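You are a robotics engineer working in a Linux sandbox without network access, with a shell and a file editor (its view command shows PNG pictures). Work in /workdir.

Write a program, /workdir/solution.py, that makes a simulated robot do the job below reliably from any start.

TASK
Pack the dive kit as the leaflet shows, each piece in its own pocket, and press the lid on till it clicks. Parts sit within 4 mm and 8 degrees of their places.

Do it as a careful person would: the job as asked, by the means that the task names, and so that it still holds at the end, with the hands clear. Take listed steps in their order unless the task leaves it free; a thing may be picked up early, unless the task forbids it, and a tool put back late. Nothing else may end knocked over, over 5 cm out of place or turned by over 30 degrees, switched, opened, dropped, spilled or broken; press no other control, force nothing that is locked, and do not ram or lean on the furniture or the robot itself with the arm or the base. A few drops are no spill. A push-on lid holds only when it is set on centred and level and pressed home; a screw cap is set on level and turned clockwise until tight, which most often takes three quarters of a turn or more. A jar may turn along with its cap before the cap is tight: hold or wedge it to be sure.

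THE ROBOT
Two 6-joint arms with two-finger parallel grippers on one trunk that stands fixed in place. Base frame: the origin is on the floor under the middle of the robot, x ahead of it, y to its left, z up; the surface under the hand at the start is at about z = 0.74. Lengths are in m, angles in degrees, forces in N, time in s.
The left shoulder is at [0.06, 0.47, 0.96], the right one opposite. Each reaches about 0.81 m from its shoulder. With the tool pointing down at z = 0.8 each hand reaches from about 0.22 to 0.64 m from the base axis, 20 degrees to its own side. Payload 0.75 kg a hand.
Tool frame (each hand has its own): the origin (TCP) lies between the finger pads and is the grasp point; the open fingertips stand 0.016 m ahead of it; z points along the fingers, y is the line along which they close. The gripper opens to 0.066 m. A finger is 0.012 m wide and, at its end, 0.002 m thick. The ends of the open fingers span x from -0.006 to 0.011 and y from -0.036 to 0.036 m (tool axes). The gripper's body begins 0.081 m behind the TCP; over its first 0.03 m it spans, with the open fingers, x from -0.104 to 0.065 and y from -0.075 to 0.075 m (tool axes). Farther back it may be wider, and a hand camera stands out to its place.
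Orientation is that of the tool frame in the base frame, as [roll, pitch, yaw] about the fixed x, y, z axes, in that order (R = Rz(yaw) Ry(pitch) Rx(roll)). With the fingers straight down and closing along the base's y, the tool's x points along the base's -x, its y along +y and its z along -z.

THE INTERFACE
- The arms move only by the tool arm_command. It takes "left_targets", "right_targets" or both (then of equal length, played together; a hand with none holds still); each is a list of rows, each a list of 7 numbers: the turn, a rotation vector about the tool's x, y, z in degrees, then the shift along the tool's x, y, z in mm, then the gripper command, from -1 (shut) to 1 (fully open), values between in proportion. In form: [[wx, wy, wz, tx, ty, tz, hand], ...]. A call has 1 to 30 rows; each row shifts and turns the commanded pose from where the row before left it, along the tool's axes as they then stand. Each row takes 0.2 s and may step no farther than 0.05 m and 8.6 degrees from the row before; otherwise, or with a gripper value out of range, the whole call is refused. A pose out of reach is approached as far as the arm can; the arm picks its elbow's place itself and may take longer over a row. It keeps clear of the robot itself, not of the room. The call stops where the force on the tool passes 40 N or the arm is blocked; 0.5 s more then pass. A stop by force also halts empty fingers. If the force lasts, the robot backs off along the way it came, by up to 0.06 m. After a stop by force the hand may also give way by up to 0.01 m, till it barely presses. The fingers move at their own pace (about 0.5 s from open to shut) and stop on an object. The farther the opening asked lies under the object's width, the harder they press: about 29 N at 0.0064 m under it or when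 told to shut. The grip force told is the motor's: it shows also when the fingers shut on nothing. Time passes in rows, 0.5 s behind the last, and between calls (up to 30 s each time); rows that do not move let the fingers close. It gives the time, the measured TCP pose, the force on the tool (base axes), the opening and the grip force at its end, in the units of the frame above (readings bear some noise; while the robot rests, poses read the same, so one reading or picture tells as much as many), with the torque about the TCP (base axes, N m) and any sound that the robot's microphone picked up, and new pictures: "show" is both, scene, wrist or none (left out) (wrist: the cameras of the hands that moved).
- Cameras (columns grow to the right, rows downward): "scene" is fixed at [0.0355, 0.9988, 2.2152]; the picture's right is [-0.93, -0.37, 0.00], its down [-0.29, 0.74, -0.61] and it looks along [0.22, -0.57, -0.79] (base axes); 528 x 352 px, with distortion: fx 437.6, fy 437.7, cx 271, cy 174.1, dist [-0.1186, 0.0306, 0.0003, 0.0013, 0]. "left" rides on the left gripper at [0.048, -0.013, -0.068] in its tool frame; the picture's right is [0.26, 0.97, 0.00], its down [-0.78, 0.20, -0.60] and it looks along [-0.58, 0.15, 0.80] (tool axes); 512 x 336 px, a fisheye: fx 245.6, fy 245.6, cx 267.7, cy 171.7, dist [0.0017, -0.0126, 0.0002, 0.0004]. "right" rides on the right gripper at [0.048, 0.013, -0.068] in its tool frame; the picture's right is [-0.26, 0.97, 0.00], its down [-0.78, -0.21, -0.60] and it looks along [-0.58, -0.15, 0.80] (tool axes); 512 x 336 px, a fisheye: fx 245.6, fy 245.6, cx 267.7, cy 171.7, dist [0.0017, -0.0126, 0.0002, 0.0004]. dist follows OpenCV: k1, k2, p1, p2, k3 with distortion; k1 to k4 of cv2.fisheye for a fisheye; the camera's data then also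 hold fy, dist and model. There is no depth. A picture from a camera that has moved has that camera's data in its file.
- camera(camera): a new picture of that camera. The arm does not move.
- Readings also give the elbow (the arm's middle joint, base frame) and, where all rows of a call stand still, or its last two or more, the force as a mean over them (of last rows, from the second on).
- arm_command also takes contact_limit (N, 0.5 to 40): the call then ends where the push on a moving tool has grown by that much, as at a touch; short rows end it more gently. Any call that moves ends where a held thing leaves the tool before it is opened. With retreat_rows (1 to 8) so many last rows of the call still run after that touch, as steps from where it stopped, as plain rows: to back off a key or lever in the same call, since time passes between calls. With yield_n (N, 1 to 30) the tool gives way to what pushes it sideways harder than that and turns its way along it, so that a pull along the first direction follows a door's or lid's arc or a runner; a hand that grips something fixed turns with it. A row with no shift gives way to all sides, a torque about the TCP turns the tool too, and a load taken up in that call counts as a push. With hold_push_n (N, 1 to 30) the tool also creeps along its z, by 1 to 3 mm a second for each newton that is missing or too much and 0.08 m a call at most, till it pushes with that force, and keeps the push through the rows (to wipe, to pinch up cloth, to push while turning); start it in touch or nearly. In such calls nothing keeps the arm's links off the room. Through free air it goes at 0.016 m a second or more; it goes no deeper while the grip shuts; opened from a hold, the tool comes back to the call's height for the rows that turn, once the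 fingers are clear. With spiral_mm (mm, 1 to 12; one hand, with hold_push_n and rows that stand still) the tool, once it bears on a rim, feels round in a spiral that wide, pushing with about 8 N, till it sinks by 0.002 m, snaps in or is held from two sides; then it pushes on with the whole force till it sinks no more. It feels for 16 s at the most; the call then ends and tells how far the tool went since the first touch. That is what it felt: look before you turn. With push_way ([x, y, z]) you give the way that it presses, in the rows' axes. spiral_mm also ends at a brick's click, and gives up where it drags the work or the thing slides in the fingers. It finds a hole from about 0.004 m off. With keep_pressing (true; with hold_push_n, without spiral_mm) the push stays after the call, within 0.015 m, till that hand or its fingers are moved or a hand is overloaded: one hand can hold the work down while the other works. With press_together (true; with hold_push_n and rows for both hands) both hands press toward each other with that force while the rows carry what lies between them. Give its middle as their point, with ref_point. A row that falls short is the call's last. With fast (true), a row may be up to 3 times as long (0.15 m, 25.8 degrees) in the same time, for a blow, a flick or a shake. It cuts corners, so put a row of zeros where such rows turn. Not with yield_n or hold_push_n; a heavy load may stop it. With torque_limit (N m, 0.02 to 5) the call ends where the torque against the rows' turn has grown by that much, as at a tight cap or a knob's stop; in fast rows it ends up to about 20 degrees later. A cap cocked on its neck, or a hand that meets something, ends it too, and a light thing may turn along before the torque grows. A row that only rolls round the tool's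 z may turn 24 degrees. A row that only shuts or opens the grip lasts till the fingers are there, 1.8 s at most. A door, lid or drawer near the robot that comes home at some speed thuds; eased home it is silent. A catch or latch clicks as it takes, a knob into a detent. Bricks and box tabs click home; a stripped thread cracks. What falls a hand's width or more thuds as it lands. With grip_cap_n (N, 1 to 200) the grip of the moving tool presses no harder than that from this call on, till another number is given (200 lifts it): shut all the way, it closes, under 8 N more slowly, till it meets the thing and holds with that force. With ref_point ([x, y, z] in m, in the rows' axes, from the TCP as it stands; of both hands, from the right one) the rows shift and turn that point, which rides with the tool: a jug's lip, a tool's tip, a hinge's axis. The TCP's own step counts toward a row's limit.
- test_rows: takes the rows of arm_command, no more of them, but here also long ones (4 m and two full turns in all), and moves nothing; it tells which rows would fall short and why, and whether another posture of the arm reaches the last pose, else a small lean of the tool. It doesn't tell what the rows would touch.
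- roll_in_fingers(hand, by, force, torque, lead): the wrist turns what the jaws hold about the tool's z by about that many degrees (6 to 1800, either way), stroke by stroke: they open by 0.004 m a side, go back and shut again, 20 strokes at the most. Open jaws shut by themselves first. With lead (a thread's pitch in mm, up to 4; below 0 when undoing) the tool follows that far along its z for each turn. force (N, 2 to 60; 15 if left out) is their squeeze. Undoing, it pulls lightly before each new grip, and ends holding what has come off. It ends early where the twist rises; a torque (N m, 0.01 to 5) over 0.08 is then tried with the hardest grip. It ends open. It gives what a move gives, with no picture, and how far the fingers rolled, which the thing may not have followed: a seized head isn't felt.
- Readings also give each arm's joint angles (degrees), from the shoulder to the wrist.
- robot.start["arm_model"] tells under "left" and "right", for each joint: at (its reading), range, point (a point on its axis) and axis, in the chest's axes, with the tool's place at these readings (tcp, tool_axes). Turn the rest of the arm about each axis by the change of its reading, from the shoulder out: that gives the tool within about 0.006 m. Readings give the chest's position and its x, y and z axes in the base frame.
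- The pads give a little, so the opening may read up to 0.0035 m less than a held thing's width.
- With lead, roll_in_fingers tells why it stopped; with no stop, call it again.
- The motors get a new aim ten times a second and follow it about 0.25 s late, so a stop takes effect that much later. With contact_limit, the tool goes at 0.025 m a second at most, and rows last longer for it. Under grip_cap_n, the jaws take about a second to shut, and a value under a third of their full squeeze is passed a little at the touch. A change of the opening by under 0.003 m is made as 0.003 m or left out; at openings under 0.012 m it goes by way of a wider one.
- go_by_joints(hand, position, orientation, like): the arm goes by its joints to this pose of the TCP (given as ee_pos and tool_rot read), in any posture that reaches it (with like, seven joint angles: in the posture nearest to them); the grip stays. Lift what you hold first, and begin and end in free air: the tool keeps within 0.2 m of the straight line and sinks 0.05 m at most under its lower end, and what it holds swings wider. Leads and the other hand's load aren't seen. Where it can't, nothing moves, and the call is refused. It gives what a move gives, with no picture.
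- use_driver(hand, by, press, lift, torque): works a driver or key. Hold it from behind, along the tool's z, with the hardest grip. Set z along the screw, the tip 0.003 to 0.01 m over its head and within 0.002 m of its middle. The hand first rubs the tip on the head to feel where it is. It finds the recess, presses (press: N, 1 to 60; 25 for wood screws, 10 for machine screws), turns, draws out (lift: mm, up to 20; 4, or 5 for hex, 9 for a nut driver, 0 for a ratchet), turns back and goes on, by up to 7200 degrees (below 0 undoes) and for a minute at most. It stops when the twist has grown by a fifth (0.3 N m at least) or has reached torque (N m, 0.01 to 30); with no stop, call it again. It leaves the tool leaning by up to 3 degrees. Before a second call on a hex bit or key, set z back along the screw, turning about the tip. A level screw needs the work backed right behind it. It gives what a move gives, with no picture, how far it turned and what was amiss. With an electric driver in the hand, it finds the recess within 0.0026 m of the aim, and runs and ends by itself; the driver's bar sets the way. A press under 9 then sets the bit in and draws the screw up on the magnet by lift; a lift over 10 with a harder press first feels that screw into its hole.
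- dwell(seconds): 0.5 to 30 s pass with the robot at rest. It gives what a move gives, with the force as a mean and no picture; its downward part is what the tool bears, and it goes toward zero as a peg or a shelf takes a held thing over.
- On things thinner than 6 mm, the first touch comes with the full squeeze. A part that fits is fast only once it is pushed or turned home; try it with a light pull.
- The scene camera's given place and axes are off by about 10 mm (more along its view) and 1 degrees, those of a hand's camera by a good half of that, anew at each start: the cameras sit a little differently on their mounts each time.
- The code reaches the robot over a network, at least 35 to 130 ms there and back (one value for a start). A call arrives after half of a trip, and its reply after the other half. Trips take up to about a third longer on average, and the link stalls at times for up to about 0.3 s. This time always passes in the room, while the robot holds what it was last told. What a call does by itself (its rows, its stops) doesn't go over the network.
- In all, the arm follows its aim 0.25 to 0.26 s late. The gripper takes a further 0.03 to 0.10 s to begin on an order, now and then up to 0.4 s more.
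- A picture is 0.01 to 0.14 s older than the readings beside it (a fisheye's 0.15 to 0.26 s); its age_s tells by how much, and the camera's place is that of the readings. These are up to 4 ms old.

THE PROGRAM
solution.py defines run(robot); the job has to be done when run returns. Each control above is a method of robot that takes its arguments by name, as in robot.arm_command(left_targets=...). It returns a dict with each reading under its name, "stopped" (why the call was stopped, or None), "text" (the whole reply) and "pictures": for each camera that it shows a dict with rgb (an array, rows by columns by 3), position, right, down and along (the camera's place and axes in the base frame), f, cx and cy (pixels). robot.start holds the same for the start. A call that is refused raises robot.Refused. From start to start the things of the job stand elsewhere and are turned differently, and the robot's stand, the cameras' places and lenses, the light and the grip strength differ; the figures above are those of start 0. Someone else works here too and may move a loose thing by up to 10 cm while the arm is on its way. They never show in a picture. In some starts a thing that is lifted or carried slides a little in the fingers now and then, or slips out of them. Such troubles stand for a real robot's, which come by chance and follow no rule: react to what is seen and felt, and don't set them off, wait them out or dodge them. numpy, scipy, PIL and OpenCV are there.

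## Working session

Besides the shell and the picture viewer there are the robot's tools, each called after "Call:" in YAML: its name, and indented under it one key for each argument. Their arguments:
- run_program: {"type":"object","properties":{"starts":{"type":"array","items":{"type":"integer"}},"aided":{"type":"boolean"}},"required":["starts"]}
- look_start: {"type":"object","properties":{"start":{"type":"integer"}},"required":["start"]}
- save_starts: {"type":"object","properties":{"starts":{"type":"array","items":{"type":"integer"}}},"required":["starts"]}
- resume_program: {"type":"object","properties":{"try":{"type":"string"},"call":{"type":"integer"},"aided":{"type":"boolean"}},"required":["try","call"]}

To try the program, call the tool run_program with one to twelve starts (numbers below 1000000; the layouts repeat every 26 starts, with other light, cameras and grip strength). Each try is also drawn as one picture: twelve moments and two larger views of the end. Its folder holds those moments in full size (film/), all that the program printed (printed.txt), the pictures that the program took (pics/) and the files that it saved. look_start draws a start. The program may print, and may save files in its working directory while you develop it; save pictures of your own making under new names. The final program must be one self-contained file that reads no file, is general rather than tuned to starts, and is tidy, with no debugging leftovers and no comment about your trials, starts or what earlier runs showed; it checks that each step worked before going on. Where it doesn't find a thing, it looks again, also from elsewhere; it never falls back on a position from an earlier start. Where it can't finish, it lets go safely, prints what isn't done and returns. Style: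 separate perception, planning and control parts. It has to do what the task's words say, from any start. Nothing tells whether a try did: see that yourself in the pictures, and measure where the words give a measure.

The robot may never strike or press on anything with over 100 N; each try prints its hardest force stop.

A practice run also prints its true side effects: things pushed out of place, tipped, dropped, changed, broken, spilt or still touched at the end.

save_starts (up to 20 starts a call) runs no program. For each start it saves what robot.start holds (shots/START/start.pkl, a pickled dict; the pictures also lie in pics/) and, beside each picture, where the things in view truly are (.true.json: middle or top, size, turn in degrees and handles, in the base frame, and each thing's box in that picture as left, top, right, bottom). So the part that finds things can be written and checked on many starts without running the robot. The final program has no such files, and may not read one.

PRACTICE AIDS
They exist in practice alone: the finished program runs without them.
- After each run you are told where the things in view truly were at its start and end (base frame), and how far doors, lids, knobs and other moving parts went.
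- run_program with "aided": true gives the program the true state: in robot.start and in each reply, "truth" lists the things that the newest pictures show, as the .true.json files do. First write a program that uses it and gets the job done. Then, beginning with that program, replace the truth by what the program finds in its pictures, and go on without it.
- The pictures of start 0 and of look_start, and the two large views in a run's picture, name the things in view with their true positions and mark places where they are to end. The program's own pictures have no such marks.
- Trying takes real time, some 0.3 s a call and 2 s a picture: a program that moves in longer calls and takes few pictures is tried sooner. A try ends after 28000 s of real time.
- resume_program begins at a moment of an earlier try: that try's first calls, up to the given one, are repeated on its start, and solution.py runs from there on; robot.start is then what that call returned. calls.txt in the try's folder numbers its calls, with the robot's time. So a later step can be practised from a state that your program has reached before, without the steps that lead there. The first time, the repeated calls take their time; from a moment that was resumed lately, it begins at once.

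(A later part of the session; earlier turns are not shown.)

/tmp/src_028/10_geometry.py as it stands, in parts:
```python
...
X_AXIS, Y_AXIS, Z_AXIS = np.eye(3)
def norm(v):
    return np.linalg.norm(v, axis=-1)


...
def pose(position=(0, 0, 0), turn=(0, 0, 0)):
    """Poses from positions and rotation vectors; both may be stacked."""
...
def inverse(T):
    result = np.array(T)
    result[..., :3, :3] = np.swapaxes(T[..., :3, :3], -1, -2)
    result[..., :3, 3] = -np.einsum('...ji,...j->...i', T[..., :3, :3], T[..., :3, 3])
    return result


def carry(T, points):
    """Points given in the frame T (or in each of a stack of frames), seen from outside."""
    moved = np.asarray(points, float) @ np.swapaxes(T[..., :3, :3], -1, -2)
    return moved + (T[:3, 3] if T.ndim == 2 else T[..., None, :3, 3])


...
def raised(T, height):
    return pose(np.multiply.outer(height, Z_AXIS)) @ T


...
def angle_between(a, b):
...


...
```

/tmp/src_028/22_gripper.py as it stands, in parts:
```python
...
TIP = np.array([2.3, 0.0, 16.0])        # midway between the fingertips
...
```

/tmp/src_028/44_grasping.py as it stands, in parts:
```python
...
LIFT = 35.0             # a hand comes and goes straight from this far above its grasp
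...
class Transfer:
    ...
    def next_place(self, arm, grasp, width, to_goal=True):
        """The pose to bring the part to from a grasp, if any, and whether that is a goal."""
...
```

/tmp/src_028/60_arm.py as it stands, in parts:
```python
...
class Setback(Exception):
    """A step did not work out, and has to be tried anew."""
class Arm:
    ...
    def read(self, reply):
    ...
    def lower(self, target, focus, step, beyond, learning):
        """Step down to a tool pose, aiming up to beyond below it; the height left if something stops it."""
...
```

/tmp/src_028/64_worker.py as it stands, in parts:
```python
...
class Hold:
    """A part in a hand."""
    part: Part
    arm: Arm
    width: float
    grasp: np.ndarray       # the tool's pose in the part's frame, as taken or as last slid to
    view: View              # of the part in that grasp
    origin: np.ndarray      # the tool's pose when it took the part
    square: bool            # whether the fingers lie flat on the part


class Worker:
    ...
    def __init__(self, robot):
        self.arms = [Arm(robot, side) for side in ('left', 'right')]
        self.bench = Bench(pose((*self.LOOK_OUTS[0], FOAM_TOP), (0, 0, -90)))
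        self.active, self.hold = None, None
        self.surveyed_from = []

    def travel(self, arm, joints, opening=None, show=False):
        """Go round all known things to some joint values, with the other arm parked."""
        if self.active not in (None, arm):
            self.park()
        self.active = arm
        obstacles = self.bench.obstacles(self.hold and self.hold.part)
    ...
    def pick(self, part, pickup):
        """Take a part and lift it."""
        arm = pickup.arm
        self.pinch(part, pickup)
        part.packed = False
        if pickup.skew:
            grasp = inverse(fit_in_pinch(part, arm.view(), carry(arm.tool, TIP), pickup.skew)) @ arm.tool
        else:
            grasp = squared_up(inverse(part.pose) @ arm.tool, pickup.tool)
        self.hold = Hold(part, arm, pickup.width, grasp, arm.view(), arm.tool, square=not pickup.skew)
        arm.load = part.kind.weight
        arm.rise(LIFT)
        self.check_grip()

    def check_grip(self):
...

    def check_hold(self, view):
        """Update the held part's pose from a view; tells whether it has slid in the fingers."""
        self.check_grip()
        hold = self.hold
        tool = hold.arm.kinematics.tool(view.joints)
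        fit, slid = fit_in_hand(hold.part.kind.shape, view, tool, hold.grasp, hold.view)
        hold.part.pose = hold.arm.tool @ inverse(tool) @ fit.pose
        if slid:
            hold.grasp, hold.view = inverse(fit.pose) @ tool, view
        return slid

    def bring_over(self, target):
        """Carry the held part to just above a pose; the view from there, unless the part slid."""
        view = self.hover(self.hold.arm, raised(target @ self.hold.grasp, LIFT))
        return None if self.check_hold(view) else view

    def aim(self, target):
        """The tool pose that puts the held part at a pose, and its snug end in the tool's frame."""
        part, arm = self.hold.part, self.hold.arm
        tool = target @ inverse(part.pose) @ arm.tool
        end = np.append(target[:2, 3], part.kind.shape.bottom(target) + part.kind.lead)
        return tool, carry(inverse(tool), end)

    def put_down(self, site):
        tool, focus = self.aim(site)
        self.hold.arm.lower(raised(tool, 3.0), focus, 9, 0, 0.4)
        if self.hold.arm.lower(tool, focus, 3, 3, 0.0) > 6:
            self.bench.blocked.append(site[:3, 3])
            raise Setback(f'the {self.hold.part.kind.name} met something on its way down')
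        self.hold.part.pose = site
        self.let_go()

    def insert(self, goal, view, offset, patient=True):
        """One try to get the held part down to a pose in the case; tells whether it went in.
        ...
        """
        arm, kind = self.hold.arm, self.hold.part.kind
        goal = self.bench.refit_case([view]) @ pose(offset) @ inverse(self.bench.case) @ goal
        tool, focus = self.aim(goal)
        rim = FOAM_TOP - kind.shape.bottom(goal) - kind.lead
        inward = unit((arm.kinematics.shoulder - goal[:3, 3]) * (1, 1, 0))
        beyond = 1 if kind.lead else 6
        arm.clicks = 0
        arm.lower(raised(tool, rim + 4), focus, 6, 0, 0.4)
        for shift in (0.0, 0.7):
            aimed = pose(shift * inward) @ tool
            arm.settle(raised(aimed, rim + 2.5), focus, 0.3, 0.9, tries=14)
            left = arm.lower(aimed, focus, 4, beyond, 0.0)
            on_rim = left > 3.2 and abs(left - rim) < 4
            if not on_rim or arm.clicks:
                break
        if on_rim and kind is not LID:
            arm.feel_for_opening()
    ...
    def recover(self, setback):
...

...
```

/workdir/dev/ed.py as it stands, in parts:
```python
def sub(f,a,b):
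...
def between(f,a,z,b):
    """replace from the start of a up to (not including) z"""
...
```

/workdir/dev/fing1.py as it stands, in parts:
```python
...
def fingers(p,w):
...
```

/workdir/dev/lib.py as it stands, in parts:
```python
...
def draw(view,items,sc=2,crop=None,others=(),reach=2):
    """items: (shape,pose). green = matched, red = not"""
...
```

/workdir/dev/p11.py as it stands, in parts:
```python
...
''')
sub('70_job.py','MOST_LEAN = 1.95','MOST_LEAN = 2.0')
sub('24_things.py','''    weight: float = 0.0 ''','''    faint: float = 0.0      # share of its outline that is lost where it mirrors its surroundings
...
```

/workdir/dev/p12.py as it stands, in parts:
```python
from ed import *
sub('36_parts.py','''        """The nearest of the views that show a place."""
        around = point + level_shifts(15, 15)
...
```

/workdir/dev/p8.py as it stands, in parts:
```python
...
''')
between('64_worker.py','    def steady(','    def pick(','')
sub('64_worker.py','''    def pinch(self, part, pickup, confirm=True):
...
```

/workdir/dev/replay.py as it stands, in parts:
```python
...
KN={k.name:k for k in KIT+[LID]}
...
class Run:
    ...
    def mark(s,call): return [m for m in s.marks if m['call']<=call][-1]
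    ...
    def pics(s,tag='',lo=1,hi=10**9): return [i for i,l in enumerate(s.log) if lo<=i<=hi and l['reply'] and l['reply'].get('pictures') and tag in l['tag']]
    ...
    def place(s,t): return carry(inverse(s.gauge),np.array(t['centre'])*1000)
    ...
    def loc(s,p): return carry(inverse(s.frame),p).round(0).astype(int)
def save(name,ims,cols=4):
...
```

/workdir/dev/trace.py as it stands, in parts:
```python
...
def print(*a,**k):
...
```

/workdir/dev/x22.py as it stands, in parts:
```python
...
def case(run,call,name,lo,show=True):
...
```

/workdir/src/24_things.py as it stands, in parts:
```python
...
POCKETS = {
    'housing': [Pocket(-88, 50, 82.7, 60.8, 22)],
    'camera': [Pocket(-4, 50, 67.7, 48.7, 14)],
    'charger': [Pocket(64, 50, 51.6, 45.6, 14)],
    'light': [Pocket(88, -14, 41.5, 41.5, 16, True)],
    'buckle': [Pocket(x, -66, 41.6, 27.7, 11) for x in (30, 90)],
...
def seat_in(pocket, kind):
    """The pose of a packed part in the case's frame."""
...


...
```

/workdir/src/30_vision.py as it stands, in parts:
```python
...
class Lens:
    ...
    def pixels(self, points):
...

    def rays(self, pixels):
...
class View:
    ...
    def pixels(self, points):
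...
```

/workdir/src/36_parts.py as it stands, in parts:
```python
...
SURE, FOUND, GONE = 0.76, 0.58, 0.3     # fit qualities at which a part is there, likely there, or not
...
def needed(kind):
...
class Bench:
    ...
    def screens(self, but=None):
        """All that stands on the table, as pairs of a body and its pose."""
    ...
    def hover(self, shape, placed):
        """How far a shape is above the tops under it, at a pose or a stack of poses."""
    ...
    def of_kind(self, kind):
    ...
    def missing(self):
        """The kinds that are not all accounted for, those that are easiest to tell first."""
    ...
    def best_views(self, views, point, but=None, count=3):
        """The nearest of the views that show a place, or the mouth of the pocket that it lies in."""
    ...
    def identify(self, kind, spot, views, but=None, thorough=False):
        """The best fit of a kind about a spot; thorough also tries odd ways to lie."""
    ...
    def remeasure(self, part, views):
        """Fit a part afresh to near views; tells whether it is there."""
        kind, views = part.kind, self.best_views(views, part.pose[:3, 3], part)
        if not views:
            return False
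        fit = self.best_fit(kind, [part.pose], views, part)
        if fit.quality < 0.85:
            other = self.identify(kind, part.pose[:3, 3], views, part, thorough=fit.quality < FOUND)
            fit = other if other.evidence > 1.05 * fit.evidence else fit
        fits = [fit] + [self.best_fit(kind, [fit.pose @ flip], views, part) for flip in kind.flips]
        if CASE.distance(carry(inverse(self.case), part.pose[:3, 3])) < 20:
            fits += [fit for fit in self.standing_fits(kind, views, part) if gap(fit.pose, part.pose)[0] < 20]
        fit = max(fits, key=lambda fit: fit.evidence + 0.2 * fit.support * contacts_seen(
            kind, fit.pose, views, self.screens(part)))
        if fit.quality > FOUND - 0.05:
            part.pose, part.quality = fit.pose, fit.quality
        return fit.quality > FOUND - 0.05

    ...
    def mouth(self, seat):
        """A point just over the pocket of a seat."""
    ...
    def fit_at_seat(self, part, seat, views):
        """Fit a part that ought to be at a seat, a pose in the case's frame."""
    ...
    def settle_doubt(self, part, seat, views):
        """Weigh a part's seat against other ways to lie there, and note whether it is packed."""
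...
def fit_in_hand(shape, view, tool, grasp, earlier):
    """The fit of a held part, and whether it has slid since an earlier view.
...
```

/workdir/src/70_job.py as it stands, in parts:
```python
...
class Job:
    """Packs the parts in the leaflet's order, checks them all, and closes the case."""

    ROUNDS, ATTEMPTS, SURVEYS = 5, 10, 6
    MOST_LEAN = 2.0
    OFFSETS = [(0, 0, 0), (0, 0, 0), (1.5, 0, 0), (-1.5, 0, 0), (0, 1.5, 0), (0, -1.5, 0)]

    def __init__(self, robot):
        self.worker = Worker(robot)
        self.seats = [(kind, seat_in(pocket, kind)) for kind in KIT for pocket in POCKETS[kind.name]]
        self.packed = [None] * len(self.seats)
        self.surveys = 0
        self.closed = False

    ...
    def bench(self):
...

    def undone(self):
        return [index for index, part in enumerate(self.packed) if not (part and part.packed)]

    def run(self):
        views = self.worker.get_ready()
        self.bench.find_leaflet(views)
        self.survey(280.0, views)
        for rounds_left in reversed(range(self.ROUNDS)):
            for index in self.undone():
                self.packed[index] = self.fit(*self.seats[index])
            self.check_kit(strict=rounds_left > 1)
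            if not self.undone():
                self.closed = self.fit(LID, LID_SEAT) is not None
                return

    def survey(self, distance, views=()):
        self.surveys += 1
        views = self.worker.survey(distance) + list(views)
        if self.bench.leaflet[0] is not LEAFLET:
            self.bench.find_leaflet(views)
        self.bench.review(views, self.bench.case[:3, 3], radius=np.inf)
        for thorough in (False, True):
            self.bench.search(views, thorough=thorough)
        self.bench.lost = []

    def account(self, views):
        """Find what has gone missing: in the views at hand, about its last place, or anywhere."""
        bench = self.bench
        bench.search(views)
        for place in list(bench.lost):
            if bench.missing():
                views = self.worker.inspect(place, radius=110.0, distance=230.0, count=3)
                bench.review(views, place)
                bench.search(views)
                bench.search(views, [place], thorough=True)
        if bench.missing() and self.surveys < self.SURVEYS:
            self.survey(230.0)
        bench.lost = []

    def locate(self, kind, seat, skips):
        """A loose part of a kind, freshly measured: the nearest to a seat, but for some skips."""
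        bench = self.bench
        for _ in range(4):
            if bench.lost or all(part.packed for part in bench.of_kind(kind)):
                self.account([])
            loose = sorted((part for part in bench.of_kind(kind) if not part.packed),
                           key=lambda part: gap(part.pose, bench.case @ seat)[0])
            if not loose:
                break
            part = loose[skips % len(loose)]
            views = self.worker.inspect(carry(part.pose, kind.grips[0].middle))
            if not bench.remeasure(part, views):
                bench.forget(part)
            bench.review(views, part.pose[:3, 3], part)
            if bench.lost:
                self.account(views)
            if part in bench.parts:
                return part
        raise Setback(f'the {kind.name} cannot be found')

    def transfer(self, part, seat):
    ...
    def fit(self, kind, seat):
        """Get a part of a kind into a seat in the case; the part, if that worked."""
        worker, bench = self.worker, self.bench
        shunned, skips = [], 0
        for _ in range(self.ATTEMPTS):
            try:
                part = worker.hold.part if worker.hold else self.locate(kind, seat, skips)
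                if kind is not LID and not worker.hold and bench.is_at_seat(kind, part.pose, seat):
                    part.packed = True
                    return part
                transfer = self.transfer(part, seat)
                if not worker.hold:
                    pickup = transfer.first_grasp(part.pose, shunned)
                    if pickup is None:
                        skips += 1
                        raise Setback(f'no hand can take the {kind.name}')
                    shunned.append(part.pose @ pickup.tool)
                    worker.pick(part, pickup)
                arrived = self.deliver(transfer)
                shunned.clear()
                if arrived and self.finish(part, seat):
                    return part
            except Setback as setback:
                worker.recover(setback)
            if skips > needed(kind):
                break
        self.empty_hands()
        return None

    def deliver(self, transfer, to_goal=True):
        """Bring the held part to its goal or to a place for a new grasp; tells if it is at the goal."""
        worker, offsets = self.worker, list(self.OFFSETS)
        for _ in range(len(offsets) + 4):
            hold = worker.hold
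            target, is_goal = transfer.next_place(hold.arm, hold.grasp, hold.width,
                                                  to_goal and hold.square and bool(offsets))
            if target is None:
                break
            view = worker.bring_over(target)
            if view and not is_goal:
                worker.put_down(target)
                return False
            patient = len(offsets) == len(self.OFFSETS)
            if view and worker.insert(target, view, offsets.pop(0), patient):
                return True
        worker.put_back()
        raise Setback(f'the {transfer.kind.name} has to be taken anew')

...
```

```bash
cd /workdir; for r in "023_start4 320" "024_start9 371" "025_start20 500" "025_start22 497" "025_start23 385"; do set -- $r; echo "--- $r"; awk -v a=$2 '$1>=a && $1<=a+48' runs/$1/trace.txt | cut -c1-150 | head -10; done
```

```text
--- 023_start4 320
 320     hand q0.90 shown0.60  w-0.6 [-0.5 -0.6 -0.8 -0.2 -0.6 -0.4] err[ 0.4 -0.3  0.5] yaw0.4 tilt1/2
 329     lower left 13.9 [ -1.7  -1.3 -13.9  -0.4   0.4  -0.2]
 337     lower left 3.4 [-0.7 -0.8 -3.4 -0.2  0.1  0. ]
 337     insert False (0, 0, 0)
 337   to [ 90 -66   2] tilt0/20
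 339     hand q0.78 shown0.62  w-0.6 [ 0.1  0.4  0.3 -0.1  0.1  0.2] err[-0.1  0.1  0.8] yaw-0.2 tilt0/1
 353     lower left 2.7 [-1.5 -1.  -2.7 -0.2  0.2  0.4]
 353     insert True (0, 0, 0)
 356   seat buckle 1 q0.69 shown0.68 off [-1.   0.3  0.9] err[-1.  -0.7  0.9] yaw0.0 tilt1/0
 359   seat buckle 3 q0.92 shown0.67 off [0.4 0.6 0.4] err[ 0.4 -0.4  0.4] yaw0.0 tilt0/0
--- 024_start9 371
 371     hand q0.86 shown0.51  w-1.2 [ 0.7 -0.7  0.3  0.1 -0.2 -0.3] err[0.2 0.8 4.1] yaw0.2 tilt0/1 <<<
 382     lower left 4.1 [-1.2  0.3 -4.1  0.2  0.2 -0.2]
 382     insert False (0, 0, 0)
 382   to [-115  -14   -6] tilt0/10
 384     hand q0.84 shown0.51  w-1.2 [ 0.8 -0.7  0.3  0.1 -0.2 -0.3] err[0.4 1.1 4. ] yaw0.0 tilt0/1 <<<
 397     lower left 4.1 [-1.3  0.1 -4.1  0.1  0.2 -0. ]
 397     insert True (0, 0, 0)
 400   seat red filter 1 q0.88 shown0.48 off [ 0.6 -0.4  0.2] err[-0.4  0.6  0.2] yaw-0.3 tilt1/0
 400   done cpu 10s clock 884 real 782
 400 == purple filter
--- 025_start20 500
 500     hand q0.81 shown0.58  w-1.3 [ 1.  -1.1  0.3  1.2 -0.4  0. ] err[0.7 0.7 4.1] yaw0.2 tilt1/0 <<<
 516     lower left 4.0 [-1.1  0.6 -4.   0.1  0.6 -0. ]
 516     insert False (0, 0, 0)
 516   to [-59 -14  -6] tilt0/5
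 518     hand q0.86 shown0.58  w-1.3 [ 1.  -1.4  0.1  1.9 -0.3  0.1] err[0.5 1.5 5.1] yaw-0.2 tilt2/1 <<<
 529     lower left 4.3 [-1.2  0.1 -4.3  0.2  0.3 -0. ]
 529     insert True (0, 0, 0)
 532   seat orange filter 1 q0.88 shown0.46 off [ 0.1 -0.6  0.5] err[1.1 0.4 0.5] yaw-0.2 tilt1/0
 532   done cpu 22s clock 1021 real 1116
 532 == battery
--- 025_start22 497
 497     hand q0.84 shown0.77  w-1.2 [-1.6  0.  -0.1 -0.   0.4  0.1] err[-0.4 -1.1  3.5] yaw0.3 tilt0/2 <<<
 507     lower left 3.2 [-1.  -1.3 -3.2 -0.5  0.3  0.1]
 507     insert False (0, 0, 0)
 507   to [-22 -14  -2] tilt0/45
 509     hand q0.85 shown0.77  w-1.2 [-1.6  0.  -0.1 -0.   0.3  0.1] err[-0.5 -0.4  3.1] yaw-0.0 tilt0/2 <<<
 525     lower left 3.2 [-1.4 -1.  -3.2 -0.3 -0.2 -0.2]
 525     insert True (0, 0, 0)
 528   seat battery 1 q0.91 shown1.00 off [0.5 0.5 0.5] err[-0.5 -0.6  0.5] yaw-0.0 tilt0/0
 528   done cpu 11s clock 1061 real 1111
 528 == battery
--- 025_start23 385
 385     hand q0.79 shown0.55  w-1.0 [-0.7  0.1 -0.1 -0.5  0.1  0.3] err[-0.4 -0.2  0.1] yaw-0.7 tilt1/1
 391     lower left 25.6 [ -1.8  -1.8 -25.6  -0.5   0.3  -0.2]
 397     lower left 31.6 [ -1.3  -2.7 -31.6  -0.7  -0.1   0.2]
 397     insert False (0, 0, 0)
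 397   to [-59 -14  -3] tilt0/45
 399     hand q0.81 shown0.55  w-1.0 [-0.5  0.1 -0.1 -0.6  0.   0.4] err[-0.2 -0.5  0.3] yaw-1.1 tilt1/1
 408     lower left 24.8 [ -1.9  -2.4 -24.8  -0.5   0.5  -0.1]
 426     lower left -0.3 [-0.4 -0.5  0.3 -0.2  0.2  0.1]
 426     insert True (0, 0, 0)
 429   seat orange filter 1 q0.83 shown0.42 off [0.1 0.  0.1] err[-0.9  0.   0.1] yaw-0.7 tilt1/0
```

```bash
cd /workdir/dev; cp -r ../src /tmp/src_029; cat > p14.py <<'E'
from ed import *
sub('36_parts.py','thorough=fit.quality < FOUND)','thorough=fit.quality < 0.7)')
W='64_worker.py'
sub(W,'''    square: bool            # whether the fingers lie flat on the part
''','''    sure: bool              # whether the grasp is square and known well enough for a pocket
    quality: float = 0.0    # of the part's fit when it was last brought to a pocket in vain
''')
sub(W,'square=not pickup.skew)','sure=not pickup.skew)')
between(W,'    def check_hold(self, view):','    def aim(self','''    def bring_over(self, target):
        """Carry the held part to just above a pose, and measure it there.

        Returns the view and the fit's quality, or nothing if the part has moved in the fingers.
        """
        hold = self.hold
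        view = self.hover(hold.arm, raised(target @ hold.grasp, LIFT))
        self.check_grip()
        tool = hold.arm.kinematics.tool(view.joints)
        fit, slid = fit_in_hand(hold.part.kind.shape, view, tool, hold.grasp, hold.view)
        hold.part.pose = hold.arm.tool @ inverse(tool) @ fit.pose
        upset = not slid and fit.quality < hold.quality - 0.2
        hold.sure &= not upset
        hold.quality = 0.0 if slid or upset else fit.quality
        if slid:
            hold.grasp, hold.view = inverse(fit.pose) @ tool, view
        return None if slid or upset else view

''')
E
sed -n '/def check_hold/,/def aim/p' ../src/64_worker.py
```

```text
    def check_hold(self, view):
        """Update the held part's pose from a view; tells whether it has slid in the fingers."""
        self.check_grip()
        hold = self.hold
        tool = hold.arm.kinematics.tool(view.joints)
        fit, slid = fit_in_hand(hold.part.kind.shape, view, tool, hold.grasp, hold.view)
        hold.part.pose = hold.arm.tool @ inverse(tool) @ fit.pose
        if slid:
            hold.grasp, hold.view = inverse(fit.pose) @ tool, view
        return slid

    def bring_over(self, target):
        """Carry the held part to just above a pose; the view from there, unless the part slid."""
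        view = self.hover(self.hold.arm, raised(target @ self.hold.grasp, LIFT))
        return None if self.check_hold(view) else view

    def aim(self, target):
```

```bash
cd /workdir/dev; cat > p14.py <<'E'
from ed import *
sub('36_parts.py','thorough=fit.quality < FOUND)','thorough=fit.quality < 0.7)')
W='64_worker.py'; J='70_job.py'
sub(W,'''    square: bool            # whether the fingers lie flat on the part
''','''    sure: bool              # whether the grasp is square, and known well enough for a pocket
    quality: float = 0.0    # of the last fit in that grasp
''')
sub(W,'square=not pickup.skew)','sure=not pickup.skew)')
between(W,'    def check_hold(self, view):','    def bring_over(self','''    def check_hold(self, view):
        """Update the held part's pose from a view; tells whether it has moved in the fingers."""
        self.check_grip()
        hold = self.hold
        tool = hold.arm.kinematics.tool(view.joints)
        fit, slid = fit_in_hand(hold.part.kind.shape, view, tool, hold.grasp, hold.view)
        hold.part.pose = hold.arm.tool @ inverse(tool) @ fit.pose
        moved = slid or fit.quality < hold.quality - 0.2
        hold.quality = 0.0 if moved else fit.quality
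        if slid:
            hold.grasp, hold.view = inverse(fit.pose) @ tool, view
        elif moved:
            hold.sure = False
        return moved

''')
sub(W,'the view from there, unless the part slid.','the view from there, unless the part moved.')
sub(W,'''lower(tool, focus, 3, 3, 0.0) > 6:''','''lower(tool, focus, 3, 3, 0.0) > (6 if self.hold.sure else 20):''')
sub(W,'''        arm.lower(raised(tool, rim + 4), focus, 6, 0, 0.4)
''','''        if arm.lower(raised(tool, rim + 4), focus, 6, 0, 0.4) > 7:
            return False
''')
sub(W,'''        self.surveyed_from = []

''','''        self.surveyed_from = []

    @property
    def clock(self):
        return max(arm.reply['clock'] for arm in self.arms)

''')
sub(J,'''    ROUNDS, ATTEMPTS, SURVEYS = 5, 10, 6
''','''    ROUNDS, ATTEMPTS = 5, 10
    TIME_LIMIT = 4200.0     # in s; about twice what the job takes
''')
sub(J,'''        self.surveys = 0
''','')
sub(J,'''        self.surveys += 1
''','')
sub(J,'''        if bench.missing() and self.surveys < self.SURVEYS:''','''        if bench.missing() and self.has_time():''')
sub(J,'''    def undone(self):''','''    def has_time(self):
        return self.worker.clock < self.TIME_LIMIT

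    def undone(self):''')
sub(J,'''                self.packed[index] = self.fit(*self.seats[index])
            self.check_kit''','''                self.packed[index] = self.fit(*self.seats[index])
            if not self.has_time():
                return
            self.check_kit''')
sub(J,'''        """A loose part of a kind, freshly measured: the nearest to a seat, but for some skips."""''',
'''        """A loose part of a kind, if any, freshly measured: the nearest to a seat, but for some skips."""''')
sub(J,'''        raise Setback(f'the {kind.name} cannot be found')
''','''        print(f'The {kind.name} cannot be found.')
        return None
''')
sub(J,'''            try:
                part = worker.hold.part if worker.hold else self.locate(kind, seat, skips)
''','''            if skips > needed(kind) or not self.has_time():
                break
            try:
                part = worker.hold.part if worker.hold else self.locate(kind, seat, skips)
                if part is None:
                    break
''')
sub(J,'''                worker.recover(setback)
            if skips > needed(kind):
                break
''','''                worker.recover(setback)
''')
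sub(J,'''            target, is_goal = transfer.next_place(hold.arm, hold.grasp, hold.width,
                                                  to_goal and hold.square and bool(offsets))
''','''            hold.sure &= bool(offsets)
            target, is_goal = transfer.next_place(hold.arm, hold.grasp, hold.width, to_goal and hold.sure)
''')
sub(J,'''            if view and worker.insert(target, view, offsets.pop(0), patient):
                return True
''','''            if view and worker.insert(target, view, offsets.pop(0), patient):
                return True
''')
E
python p14.py; sed -n '/def fit(self/,/def finish/p' ../src/70_job.py
cat > x25.py <<'E'
"""replay of all doubts at seats"""
from replay import *
import re,sys
for f in sorted(glob.glob('/workdir/runs/02[5689]_start*'))[int(sys.argv[1])::2]:
    run=f.split('/')[-1]
    if run in('029_start36','029_start28'): lim=800
    else: lim=1100
    L=open(f+'/trace.txt').read().split('\n'); todo=[]
    for i,l in enumerate(L):
        if 'doubt ->' in l and int(l.split()[0])<lim:
            m=re.match(r'\s*(\d+)   seat (.*?) (\d) q([\d.]+)',L[i-1]); todo.append((int(m.group(1)),m.group(2),int(m.group(3)),float(m.group(4)),'True' in l,l.split('err')[-1]))
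    todo=[t for t in todo if t[1] not in('housing','camera','buckle','charger','light','float')]
    if not todo: continue
    R=Run(run)
    for call,name,n,q,was,err in todo:
        K=KN[name]; V=[R.view(i) for i in R.pics(hi=call)[-3:]]; b=R.bench(call)
        eye=np.mean([carry(v.camera,150*v.lens.rays(v.pixels(carry(v.tool,TIP+60*Z_AXIS))[None])[0]) for v in V],0)
        m=R.mark(call)
        seats=[seat_in(p,K) for p in POCKETS[name]]
        if m['hold']: parts=[b.parts[m['hold'][0]]]
        else: parts=[p for p in b.of_kind(K) if p.packed]
        for p in parts:
            if p.kind is not K: continue
            seat=min(seats,key=lambda s:norm((b.case@s-p.pose)[:2,3])); p.pose=b.case@seat
            if not b.best_views(V,b.mouth(seat),p): continue
            t0=time.time(); fit=b.fit_at_seat(p,seat,V)
            if abs(fit.quality-q)>0.12 and len(parts)>1: continue
            o=b.identify(K,fit.pose[:3,3],V,p,thorough=fit.quality<0.45); b.settle_doubt(p,seat,V)
            print(run,call,name,'q%.2f/%.2f ev%.0f other q%.2f ev%.0f tilt%.0f'%(q,fit.quality,fit.evidence,o.quality,o.evidence,angle_between(o.pose[:3,2],Z_AXIS)),was,p.packed,'%.0fs'%(time.time()-t0),err,'' if was==p.packed else '  DIFF',flush=True)
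E
(timeout 500 python x25.py 0 > /tmp/d0.txt 2>&1 &  timeout 500 python x25.py 1 > /tmp/d1.txt 2>&1; wait); cat /tmp/d0.txt /tmp/d1.txt | wc -l; cat /tmp/d0.txt /tmp/d1.txt | cut -c1-170 | head -120
```

```text
    def fit(self, kind, seat):
        """Get a part of a kind into a seat in the case; the part, if that worked."""
        worker, bench = self.worker, self.bench
        shunned, skips = [], 0
        for _ in range(self.ATTEMPTS):
            if skips > needed(kind) or not self.has_time():
                break
            try:
                part = worker.hold.part if worker.hold else self.locate(kind, seat, skips)
                if part is None:
                    break
                if kind is not LID and not worker.hold and bench.is_at_seat(kind, part.pose, seat):
                    part.packed = True
                    return part
                transfer = self.transfer(part, seat)
                if not worker.hold:
                    pickup = transfer.first_grasp(part.pose, shunned)
                    if pickup is None:
                        skips += 1
                        raise Setback(f'no hand can take the {kind.name}')
                    shunned.append(part.pose @ pickup.tool)
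                    worker.pick(part, pickup)
                arrived = self.deliver(transfer)
                shunned.clear()
                if arrived and self.finish(part, seat):
                    return part
            except Setback as setback:
                worker.recover(setback)
        self.empty_hands()
        return None

    def deliver(self, transfer, to_goal=True):
        """Bring the held part to its goal or to a place for a new grasp; tells if it is at the goal."""
        worker, offsets = self.worker, list(self.OFFSETS)
        for _ in range(len(offsets) + 4):
            hold = worker.hold
            hold.sure &= bool(offsets)
            target, is_goal = transfer.next_place(hold.arm, hold.grasp, hold.width, to_goal and hold.sure)
            if target is None:
                break
            view = worker.bring_over(target)
            if view and not is_goal:
                worker.put_down(target)
                return False
            patient = len(offsets) == len(self.OFFSETS)
            if view and worker.insert(target, view, offsets.pop(0), patient):
                return True
        worker.put_back()
        raise Setback(f'the {transfer.kind.name} has to be taken anew')

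    def finish(self, part, seat):
176
025_start13 518 screw q0.65/0.63 ev23 other q0.00 ev-0 tilt0 True True 4s [-0.5  0.7  0.5] yaw0.0 tilt3/8 <<< 
025_start13 565 screw q0.53/0.62 ev22 other q0.00 ev-0 tilt0 True True 4s [-0.9 -0.6  0.5] yaw0.0 tilt1/3 
025_start13 565 screw q0.53/0.51 ev15 other q0.00 ev-0 tilt0 True True 5s [-0.9 -0.6  0.5] yaw0.0 tilt1/3 
025_start13 573 screw q0.75/0.73 ev30 other q0.39 ev13 tilt94 True True 6s [0.1 1.2 0.7] yaw0.0 tilt3/8 <<< 
025_start13 573 screw q0.75/0.71 ev30 other q0.00 ev-0 tilt0 True True 5s [0.1 1.2 0.7] yaw0.0 tilt3/8 <<< 
025_start13 587 screw q0.70/0.72 ev29 other q0.38 ev11 tilt90 True True 6s [-0.6  0.6  0.7] yaw0.0 tilt2/7 <<< 
025_start13 587 screw q0.70/0.65 ev26 other q0.00 ev-0 tilt0 True True 4s [-0.6  0.6  0.7] yaw0.0 tilt2/7 <<< 
025_start13 602 screw q0.62/0.64 ev25 other q0.00 ev-0 tilt0 True True 4s [-0.6  1.   0.7] yaw0.0 tilt3/11 <<< 
025_start13 602 screw q0.62/0.61 ev23 other q0.30 ev0 tilt72 True True 5s [-0.6  1.   0.7] yaw0.0 tilt3/11 <<< 
025_start13 616 screw q0.63/0.66 ev22 other q0.43 ev10 tilt67 True True 6s [ 0.5 -0.7 -0.2] yaw0.0 tilt2/2 
025_start13 616 screw q0.63/0.69 ev28 other q0.38 ev11 tilt72 True True 7s [ 0.5 -0.7 -0.2] yaw0.0 tilt2/2 
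025_start13 629 screw q0.62/0.59 ev18 other q0.37 ev7 tilt70 True True 7s [-0.3 -0.1  0. ] yaw0.0 tilt1/1 
025_start13 629 screw q0.62/0.64 ev25 other q0.34 ev7 tilt72 True True 6s [-0.3 -0.1  0. ] yaw0.0 tilt1/1 
025_start16 632 screw q0.63/0.64 ev24 other q0.48 ev20 tilt67 True True 5s [ 0.2 -0.1  0.7] yaw0.0 tilt0/0 
025_start16 693 screw q0.70/0.70 ev29 other q0.00 ev-0 tilt0 True True 5s [ 0.9  0.7 -0.3] yaw0.0 tilt0/1 
025_start16 693 screw q0.70/0.74 ev28 other q0.49 ev19 tilt72 True True 6s [ 0.9  0.7 -0.3] yaw0.0 tilt0/1 
025_start16 704 screw q0.69/0.68 ev27 other q0.00 ev-0 tilt0 True True 5s [ 0.6  0.7 -0.4] yaw0.0 tilt0/1 
025_start16 704 screw q0.69/0.75 ev29 other q0.44 ev18 tilt97 True True 5s [ 0.6  0.7 -0.4] yaw0.0 tilt0/1 
025_start18 755 screw q0.64/0.70 ev24 other q0.49 ev19 tilt72 True True 6s [-0.5 -0.   0. ] yaw0.0 tilt1/1 
025_start18 755 screw q0.64/0.64 ev24 other q0.36 ev8 tilt72 True True 7s [-0.5 -0.   0. ] yaw0.0 tilt1/1 
025_start18 763 red filter q0.96/0.96 ev52 other q0.96 ev51 tilt0 True True 1s [-0.5  0.6  0.5] yaw-0.1 tilt1/0 
025_start20 573 battery q0.96/0.96 ev63 other q0.96 ev63 tilt0 True True 4s [0.8 0.8 0.5] yaw-0.1 tilt1/0 
025_start20 698 screw q0.65/0.64 ev24 other q0.32 ev4 tilt72 True True 6s [0.3 0.8 0.7] yaw0.0 tilt1/0 
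025_start20 726 screw q0.64/0.67 ev25 other q0.00 ev-0 tilt0 True True 6s [0.8 1.1 0. ] yaw0.0 tilt1/2 
025_start20 726 screw q0.64/0.70 ev28 other q0.47 ev18 tilt72 True True 6s [0.8 1.1 0. ] yaw0.0 tilt1/2 
025_start20 733 screw q0.69/0.70 ev29 other q0.41 ev16 tilt97 True True 7s [-0.7 -0.1  1.1] yaw0.0 tilt0/0 
025_start20 733 screw q0.69/0.69 ev28 other q0.41 ev13 tilt75 True True 7s [-0.7 -0.1  1.1] yaw0.0 tilt0/0 
025_start20 746 screw q0.59/0.59 ev20 other q0.00 ev-0 tilt0 True True 5s [-0.  -0.5  1.2] yaw0.0 tilt1/0 
025_start22 741 screw q0.60/0.71 ev26 other q0.43 ev13 tilt72 True True 6s [ 0.2 -0.6  1.3] yaw0.0 tilt1/0 
025_start22 741 screw q0.60/0.63 ev23 other q0.00 ev-0 tilt0 True True 5s [ 0.2 -0.6  1.3] yaw0.0 tilt1/0 
025_start24 609 screw q0.56/0.55 ev18 other q0.36 ev10 tilt90 True True 6s [ 0.6 -0.   0.9] yaw0.0 tilt1/0 
025_start24 643 screw q0.58/0.66 ev26 other q0.43 ev15 tilt72 True True 6s [ 0.4 -0.6  0.8] yaw0.0 tilt1/3 
025_start24 643 screw q0.58/0.59 ev21 other q0.40 ev16 tilt90 True True 6s [ 0.4 -0.6  0.8] yaw0.0 tilt1/3 
025_start24 654 screw q0.61/0.61 ev22 other q0.32 ev4 tilt82 True True 6s [0.1 0.4 1.1] yaw0.0 tilt0/0 
025_start24 654 screw q0.61/0.65 ev25 other q0.00 ev-0 tilt0 True True 6s [0.1 0.4 1.1] yaw0.0 tilt0/0 
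025_start24 657 screw q0.68/0.67 ev26 other q0.47 ev20 tilt73 True True 6s [0.3 0.5 0.1] yaw0.0 tilt1/3 
025_start24 657 screw q0.68/0.69 ev27 other q0.00 ev-0 tilt0 True True 5s [0.3 0.5 0.1] yaw0.0 tilt1/3 
025_start24 671 screw q0.61/0.66 ev25 other q0.44 ev15 tilt90 True True 6s [-0.1  0.3  1.1] yaw0.0 tilt0/0 
025_start24 671 screw q0.61/0.60 ev22 other q0.42 ev15 tilt177 True True 5s [-0.1  0.3  1.1] yaw0.0 tilt0/0 
026_start11 77 screw q0.61/0.62 ev24 other q0.34 ev6 tilt72 True True 6s [0.8 0.5 0.8] yaw0.0 tilt1/0 
026_start11 80 screw q0.77/0.76 ev33 other q0.42 ev15 tilt73 True True 6s [0.5 0.6 1. ] yaw0.0 tilt1/0 
026_start11 119 screw q0.53/0.77 ev7 other q0.00 ev-0 tilt0 True True 5s [ 0.3  0.1 -0.2] yaw0.0 tilt2/3 
026_start11 123 screw q0.59/0.70 ev29 other q0.42 ev13 tilt67 True True 7s [ 0.  -0.2  0.1] yaw0.0 tilt1/3 
026_start11 123 screw q0.59/0.59 ev21 other q0.00 ev-0 tilt0 True True 6s [ 0.  -0.2  0.1] yaw0.0 tilt1/3 
026_start11 196 screw q0.61/0.42 ev5 other q0.00 ev-0 tilt0 True True 17s [0.9 0.7 0.2] yaw0.0 tilt1/4 
026_start11 199 screw q0.70/0.67 ev25 other q0.44 ev16 tilt72 True True 5s [1.1 0.6 0. ] yaw0.0 tilt2/4 
026_start11 199 screw q0.70/0.59 ev20 other q0.00 ev-0 tilt0 True True 5s [1.1 0.6 0. ] yaw0.0 tilt2/4 
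026_start11 279 screw q0.60/0.61 ev23 other q0.32 ev3 tilt72 True True 7s [ 0.7 -0.6  1. ] yaw0.0 tilt1/0 
026_start11 282 screw q0.58/0.58 ev21 other q0.32 ev4 tilt72 True True 6s [ 0.9 -0.4  0.7] yaw0.0 tilt1/0 
026_start11 363 screw q0.71/0.62 ev7 other q0.00 ev-0 tilt0 True True 5s [ 0.9  0.8 -0. ] yaw0.0 tilt1/4 
026_start11 366 screw q0.76/0.76 ev32 other q0.46 ev19 tilt71 True True 6s [ 1.   0.8 -0.1] yaw0.0 tilt2/4 
026_start11 366 screw q0.76/0.64 ev24 other q0.30 ev0 tilt90 True True 6s [ 1.   0.8 -0.1] yaw0.0 tilt2/4 
026_start11 418 screw q0.64/0.66 ev26 other q0.00 ev-0 tilt0 True True 4s [0.7 0.1 0.8] yaw0.0 tilt1/0 
026_start11 422 screw q0.63/0.72 ev29 other q0.46 ev16 tilt65 True True 6s [ 0.5 -0.2  0.9] yaw0.0 tilt0/0 
026_start11 422 screw q0.63/0.59 ev20 other q0.32 ev2 tilt72 True True 7s [ 0.5 -0.2  0.9] yaw0.0 tilt0/0 
026_start11 566 screw q0.64/0.60 ev21 other q0.43 ev18 tilt118 True True 6s [ 1.  -0.7  0.4] yaw0.0 tilt2/4 
026_start11 569 screw q0.67/0.64 ev24 other q0.35 ev8 tilt72 True True 5s [ 1.3 -0.4  0.1] yaw0.0 tilt2/4 
026_start11 723 screw q0.59/0.57 ev20 other q0.37 ev12 tilt72 True True 4s [ 1.2 -0.5 -0.2] yaw0.0 tilt1/3 
026_start11 727 screw q0.66/0.63 ev23 other q0.40 ev15 tilt93 True True 4s [ 1.2 -0.7  0.1] yaw0.0 tilt1/3 
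026_start11 808 screw q0.70/0.69 ev28 other q0.43 ev19 tilt101 True True 5s [0.5 0.  0.9] yaw0.0 tilt1/0 
026_start11 812 screw q0.62/0.63 ev22 other q0.41 ev15 tilt105 True True 5s [ 0.6 -0.1  0.9] yaw0.0 tilt1/0 
026_start15 99 screw q0.72/0.72 ev31 other q0.40 ev10 tilt65 True True 7s [ 0.3 -0.2 -0.2] yaw0.0 tilt1/2 
026_start15 103 screw q0.70/0.71 ev30 other q0.43 ev14 tilt65 True True 7s [ 0.1  0.  -0. ] yaw0.0 tilt1/2 
026_start15 138 screw q0.65/0.67 ev27 other q0.00 ev-0 tilt0 True True 6s [0.7 0.3 0.2] yaw0.0 tilt1/1 
026_start15 141 screw q0.70/0.74 ev28 other q0.51 ev23 tilt72 True True 6s [0.4 0.4 0.2] yaw0.0 tilt1/1 
026_start15 141 screw q0.70/0.67 ev26 other q0.31 ev1 tilt71 True True 7s [0.4 0.4 0.2] yaw0.0 tilt1/1 
026_start15 209 screw q0.63/0.66 ev6 other q0.38 ev11 tilt100 True True 6s [-2.  -1.3  0.7] yaw0.0 tilt3/10 <<< 
026_start15 212 screw q0.59/0.66 ev26 other q0.37 ev9 tilt78 True True 6s [-1.9 -1.2  0.6] yaw0.0 tilt3/10 <<< 
026_start15 212 screw q0.59/0.63 ev23 other q0.00 ev-0 tilt0 True True 4s [-1.9 -1.2  0.6] yaw0.0 tilt3/10 <<< 
026_start15 265 screw q0.55/0.55 ev18 other q0.00 ev-0 tilt0 True True 5s [0.6 0.1 0. ] yaw0.0 tilt1/2 
026_start15 269 screw q0.57/0.64 ev21 other q0.40 ev10 tilt72 True True 6s [0.5 0.3 0.6] yaw0.0 tilt1/2 
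026_start15 269 screw q0.57/0.57 ev19 other q0.31 ev1 tilt72 True True 6s [0.5 0.3 0.6] yaw0.0 tilt1/2 
026_start15 334 screw q0.71/0.70 ev28 other q0.37 ev8 tilt72 True True 6s [ 0.5  0.  -0.1] yaw0.0 tilt0/0 
026_start15 334 screw q0.71/0.62 ev23 other q0.00 ev-0 tilt0 True True 5s [ 0.5  0.  -0.1] yaw0.0 tilt0/0 
026_start15 386 screw q0.62/0.61 ev22 other q0.00 ev-0 tilt0 True True 5s [-0.3  0.2  0.3] yaw0.0 tilt0/1 
026_start15 390 screw q0.71/0.72 ev25 other q0.37 ev7 tilt72 True True 5s [-0.2  0.1  0.2] yaw0.0 tilt0/1 
026_start15 390 screw q0.71/0.68 ev27 other q0.31 ev1 tilt72 True True 6s [-0.2  0.1  0.2] yaw0.0 tilt0/1 
026_start15 443 screw q0.71/0.70 ev28 other q0.38 ev8 tilt66 True True 5s [0.8 0.5 0.7] yaw0.0 tilt0/0 
026_start15 443 screw q0.71/0.66 ev25 other q0.00 ev-0 tilt0 True True 5s [0.8 0.5 0.7] yaw0.0 tilt0/0 
026_start15 514 screw q0.54/0.53 ev17 other q0.31 ev1 tilt72 True True 6s [0.1 0.2 0.1] yaw0.0 tilt2/5 
026_start15 518 screw q0.65/0.71 ev24 other q0.35 ev5 tilt87 True True 6s [ 0.2 -0.   0. ] yaw0.0 tilt2/5 
026_start15 518 screw q0.65/0.63 ev24 other q0.00 ev-0 tilt0 True True 5s [ 0.2 -0.   0. ] yaw0.0 tilt2/5 
026_start15 606 screw q0.58/0.49 ev5 other q0.00 ev-0 tilt0 True True 5s [-1.7 -0.9  0.4] yaw0.0 tilt3/11 <<< 
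026_start15 611 screw q0.57/0.57 ev20 other q0.35 ev6 tilt62 True True 6s [-1.9 -0.8  0.1] yaw0.0 tilt3/11 <<< 
026_start15 611 screw q0.57/0.49 ev14 other q0.00 ev-0 tilt0 True True 4s [-1.9 -0.8  0.1] yaw0.0 tilt3/11 <<< 
026_start15 668 screw q0.59/0.57 ev19 other q0.33 ev5 tilt90 True True 6s [0.2 0.3 0.3] yaw0.0 tilt2/5 
026_start15 671 screw q0.71/0.70 ev24 other q0.62 ev24 tilt68 True True 6s [0.2 0.7 0.1] yaw0.0 tilt1/5 
025_start15 681 battery q0.95/0.95 ev76 other q0.95 ev76 tilt0 True True 3s [-0.5  0.4  0.7] yaw0.1 tilt2/0 
025_start15 681 battery q0.95/0.95 ev77 other q0.94 ev77 tilt0 True True 3s [-0.5  0.4  0.7] yaw0.1 tilt2/0 
025_start15 743 screw q0.59/0.71 ev28 other q0.34 ev5 tilt72 True True 5s [-0.3  1.9  0.3] yaw0.0 tilt3/11 <<< 
025_start15 785 screw q0.46/0.49 ev13 other q0.00 ev-0 tilt0 True True 5s [-0.7  0.8  1.2] yaw0.0 tilt1/11 <<< 
025_start15 785 screw q0.46/0.45 ev9 other q0.00 ev-0 tilt0 True True 5s [-0.7  0.8  1.2] yaw0.0 tilt1/11 <<< 
025_start15 815 screw q0.73/0.73 ev30 other q0.35 ev7 tilt95 True True 6s [0.5 0.9 0.5] yaw0.0 tilt3/7 
025_start15 815 screw q0.73/0.74 ev30 other q0.33 ev4 tilt79 True True 5s [0.5 0.9 0.5] yaw0.0 tilt3/7 
025_start15 818 screw q0.70/0.73 ev30 other q0.00 ev-0 tilt0 True True 4s [0.5 0.9 0.7] yaw0.0 tilt2/7 
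025_start15 818 screw q0.70/0.73 ev30 other q0.42 ev13 tilt68 True True 5s [0.5 0.9 0.7] yaw0.0 tilt2/7 
025_start15 821 screw q0.55/0.65 ev25 other q0.00 ev-0 tilt0 True True 4s [0.2 1.8 0.2] yaw0.0 tilt2/11 <<< 
025_start15 821 screw q0.55/0.62 ev22 other q0.00 ev-0 tilt0 True True 5s [0.2 1.8 0.2] yaw0.0 tilt2/11 <<< 
025_start15 836 screw q0.64/0.67 ev26 other q0.00 ev-0 tilt0 True True 5s [0.5 1.  0.9] yaw0.0 tilt3/7 
025_start15 836 screw q0.64/0.55 ev17 other q0.00 ev-0 tilt0 True True 5s [0.5 1.  0.9] yaw0.0 tilt3/7 
025_start15 839 screw q0.64/0.64 ev24 other q0.00 ev-0 tilt0 True True 5s [0.5 1.  0.7] yaw0.0 tilt3/7 
025_start15 839 screw q0.64/0.60 ev20 other q0.42 ev12 tilt73 True True 6s [0.5 1.  0.7] yaw0.0 tilt3/7 
025_start17 482 screw q0.73/0.74 ev32 other q0.50 ev27 tilt70 True True 6s [ 0.4 -1.   0.7] yaw0.0 tilt1/0 
025_start17 528 screw q0.60/0.61 ev22 other q0.39 ev16 tilt72 True True 7s [-0.3 -0.6  0.3] yaw0.0 tilt0/1 
025_start17 528 screw q0.60/0.61 ev23 other q0.00 ev-0 tilt0 True True 5s [-0.3 -0.6  0.3] yaw0.0 tilt0/1 
025_start19 617 battery q0.96/0.97 ev75 other q0.97 ev74 tilt0 True True 4s [0.2 0.4 0.3] yaw0.1 tilt1/0 
025_start19 617 battery q0.96/0.96 ev76 other q0.96 ev75 tilt0 True True 3s [0.2 0.4 0.3] yaw0.1 tilt1/0 
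025_start19 689 screw q0.62/0.62 ev22 other q0.42 ev19 tilt103 True True 6s [ 0.  -0.1  0.7] yaw0.0 tilt0/0 
025_start19 763 screw q0.69/0.73 ev29 other q0.47 ev15 tilt66 True True 6s [-0.4  0.2  1. ] yaw0.0 tilt0/0 
025_start19 763 screw q0.69/0.68 ev27 other q0.32 ev3 tilt90 True True 6s [-0.4  0.2  1. ] yaw0.0 tilt0/0 
025_start21 553 screw q0.60/0.59 ev21 other q0.32 ev4 tilt72 True True 6s [ 0.5 -0.6  0. ] yaw0.0 tilt1/1 
025_start21 590 screw q0.57/0.57 ev19 other q0.00 ev-0 tilt0 True True 6s [-0.2 -0.2 -0.5] yaw0.0 tilt1/3 
025_start21 590 screw q0.57/0.61 ev21 other q0.00 ev-0 tilt0 True True 5s [-0.2 -0.2 -0.5] yaw0.0 tilt1/3 
025_start23 561 screw q0.68/0.68 ev28 other q0.39 ev8 tilt60 True True 6s [-0.2 -0.7 -0.2] yaw0.0 tilt1/1 
025_start23 640 screw q0.64/0.59 ev20 other q0.00 ev-0 tilt0 True True 5s [ 0.3  0.1 -0.2] yaw0.0 tilt1/4 
025_start23 640 screw q0.64/0.61 ev13 other q0.00 ev-0 tilt0 True True 4s [ 0.3  0.1 -0.2] yaw0.0 tilt1/4 
025_start23 650 screw q0.58/0.67 ev26 other q0.00 ev-0 tilt0 True True 5s [-0.2 -0.7  1.5] yaw0.0 tilt1/0 
025_start23 650 screw q0.58/0.61 ev22 other q0.33 ev4 tilt72 True True 6s [-0.2 -0.7  1.5] yaw0.0 tilt1/0 
025_start23 653 screw q0.68/0.67 ev26 other q0.00 ev-0 tilt0 True True 5s [ 0.  -0.1  0.6] yaw0.0 tilt1/4 
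025_start23 653 screw q0.68/0.60 ev12 other q0.47 ev5 tilt102 True True 2s [ 0.  -0.1  0.6] yaw0.0 tilt1/4 
```

```bash
cd /workdir/dev; grep -c DIFF /tmp/d0.txt /tmp/d1.txt; grep DIFF /tmp/d?.txt | cut -c1-170; cat > x26.py <<'E'
from replay import *
R=Run('029_start36'); K=KN['battery']; m=R.mark(797); b=R.bench(797); p=b.parts[m['hold'][0]]
seat=seat_in(POCKETS['battery'][1],K); p.pose=b.case@seat
V=[R.view(i) for i in R.pics(hi=797)[-3:]]; t0=time.time()
b.settle_doubt(p,seat,V); print(p.packed,R.loc(p.pose[:3,3]),angle_between(p.pose[:3,2],Z_AXIS),time.time()-t0)
ims=[draw(v,[(K.shape,p.pose)],3,crop=110,others=b.screens(p)) for v in V]
V2=[R.view(i) for i in R.pics(hi=799)[-2:]]
print(b.remeasure(p,V2),p.quality,R.loc(p.pose[:3,3]),angle_between(p.pose[:3,2],Z_AXIS))
print([(R.loc(R.place(t)),t['tilt']) for t in R.log[797]['reply']['truth'] if 'battery' in t['name']])
ims+=[draw(v,[(K.shape,p.pose)],3,crop=110,others=b.screens(p)) for v in V2]
save('c20',ims,3)
E
python x26.py
```

```text
/tmp/d0.txt:0
/tmp/d1.txt:1
/tmp/d1.txt:026_start13 102 screw q0.60/0.06 ev-17 other q0.00 ev-0 tilt0 True False 16s [0.7 1.  0.1] yaw0.0 tilt1/0   DIFFTraceback (most recent call last):
  File "/workdir/dev/x26.py", line 2, in <module>
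    R=Run('029_start36'); K=KN['battery']; m=R.mark(797); b=R.bench(797); p=b.parts[m['hold'][0]]
  File "/workdir/dev/replay.py", line 7, in __init__
    s.log,s.marks=pickle.load(open(glob.glob(f'/workdir/runs/{run}*/log.pkl')[0],'rb')); st=s.log[0]['reply']
                                   ~~~~~~~~~~~~~~~~~~~~~~~~~~~~~~~~~~~~~~~~~~^^^
IndexError: list index out of range
```

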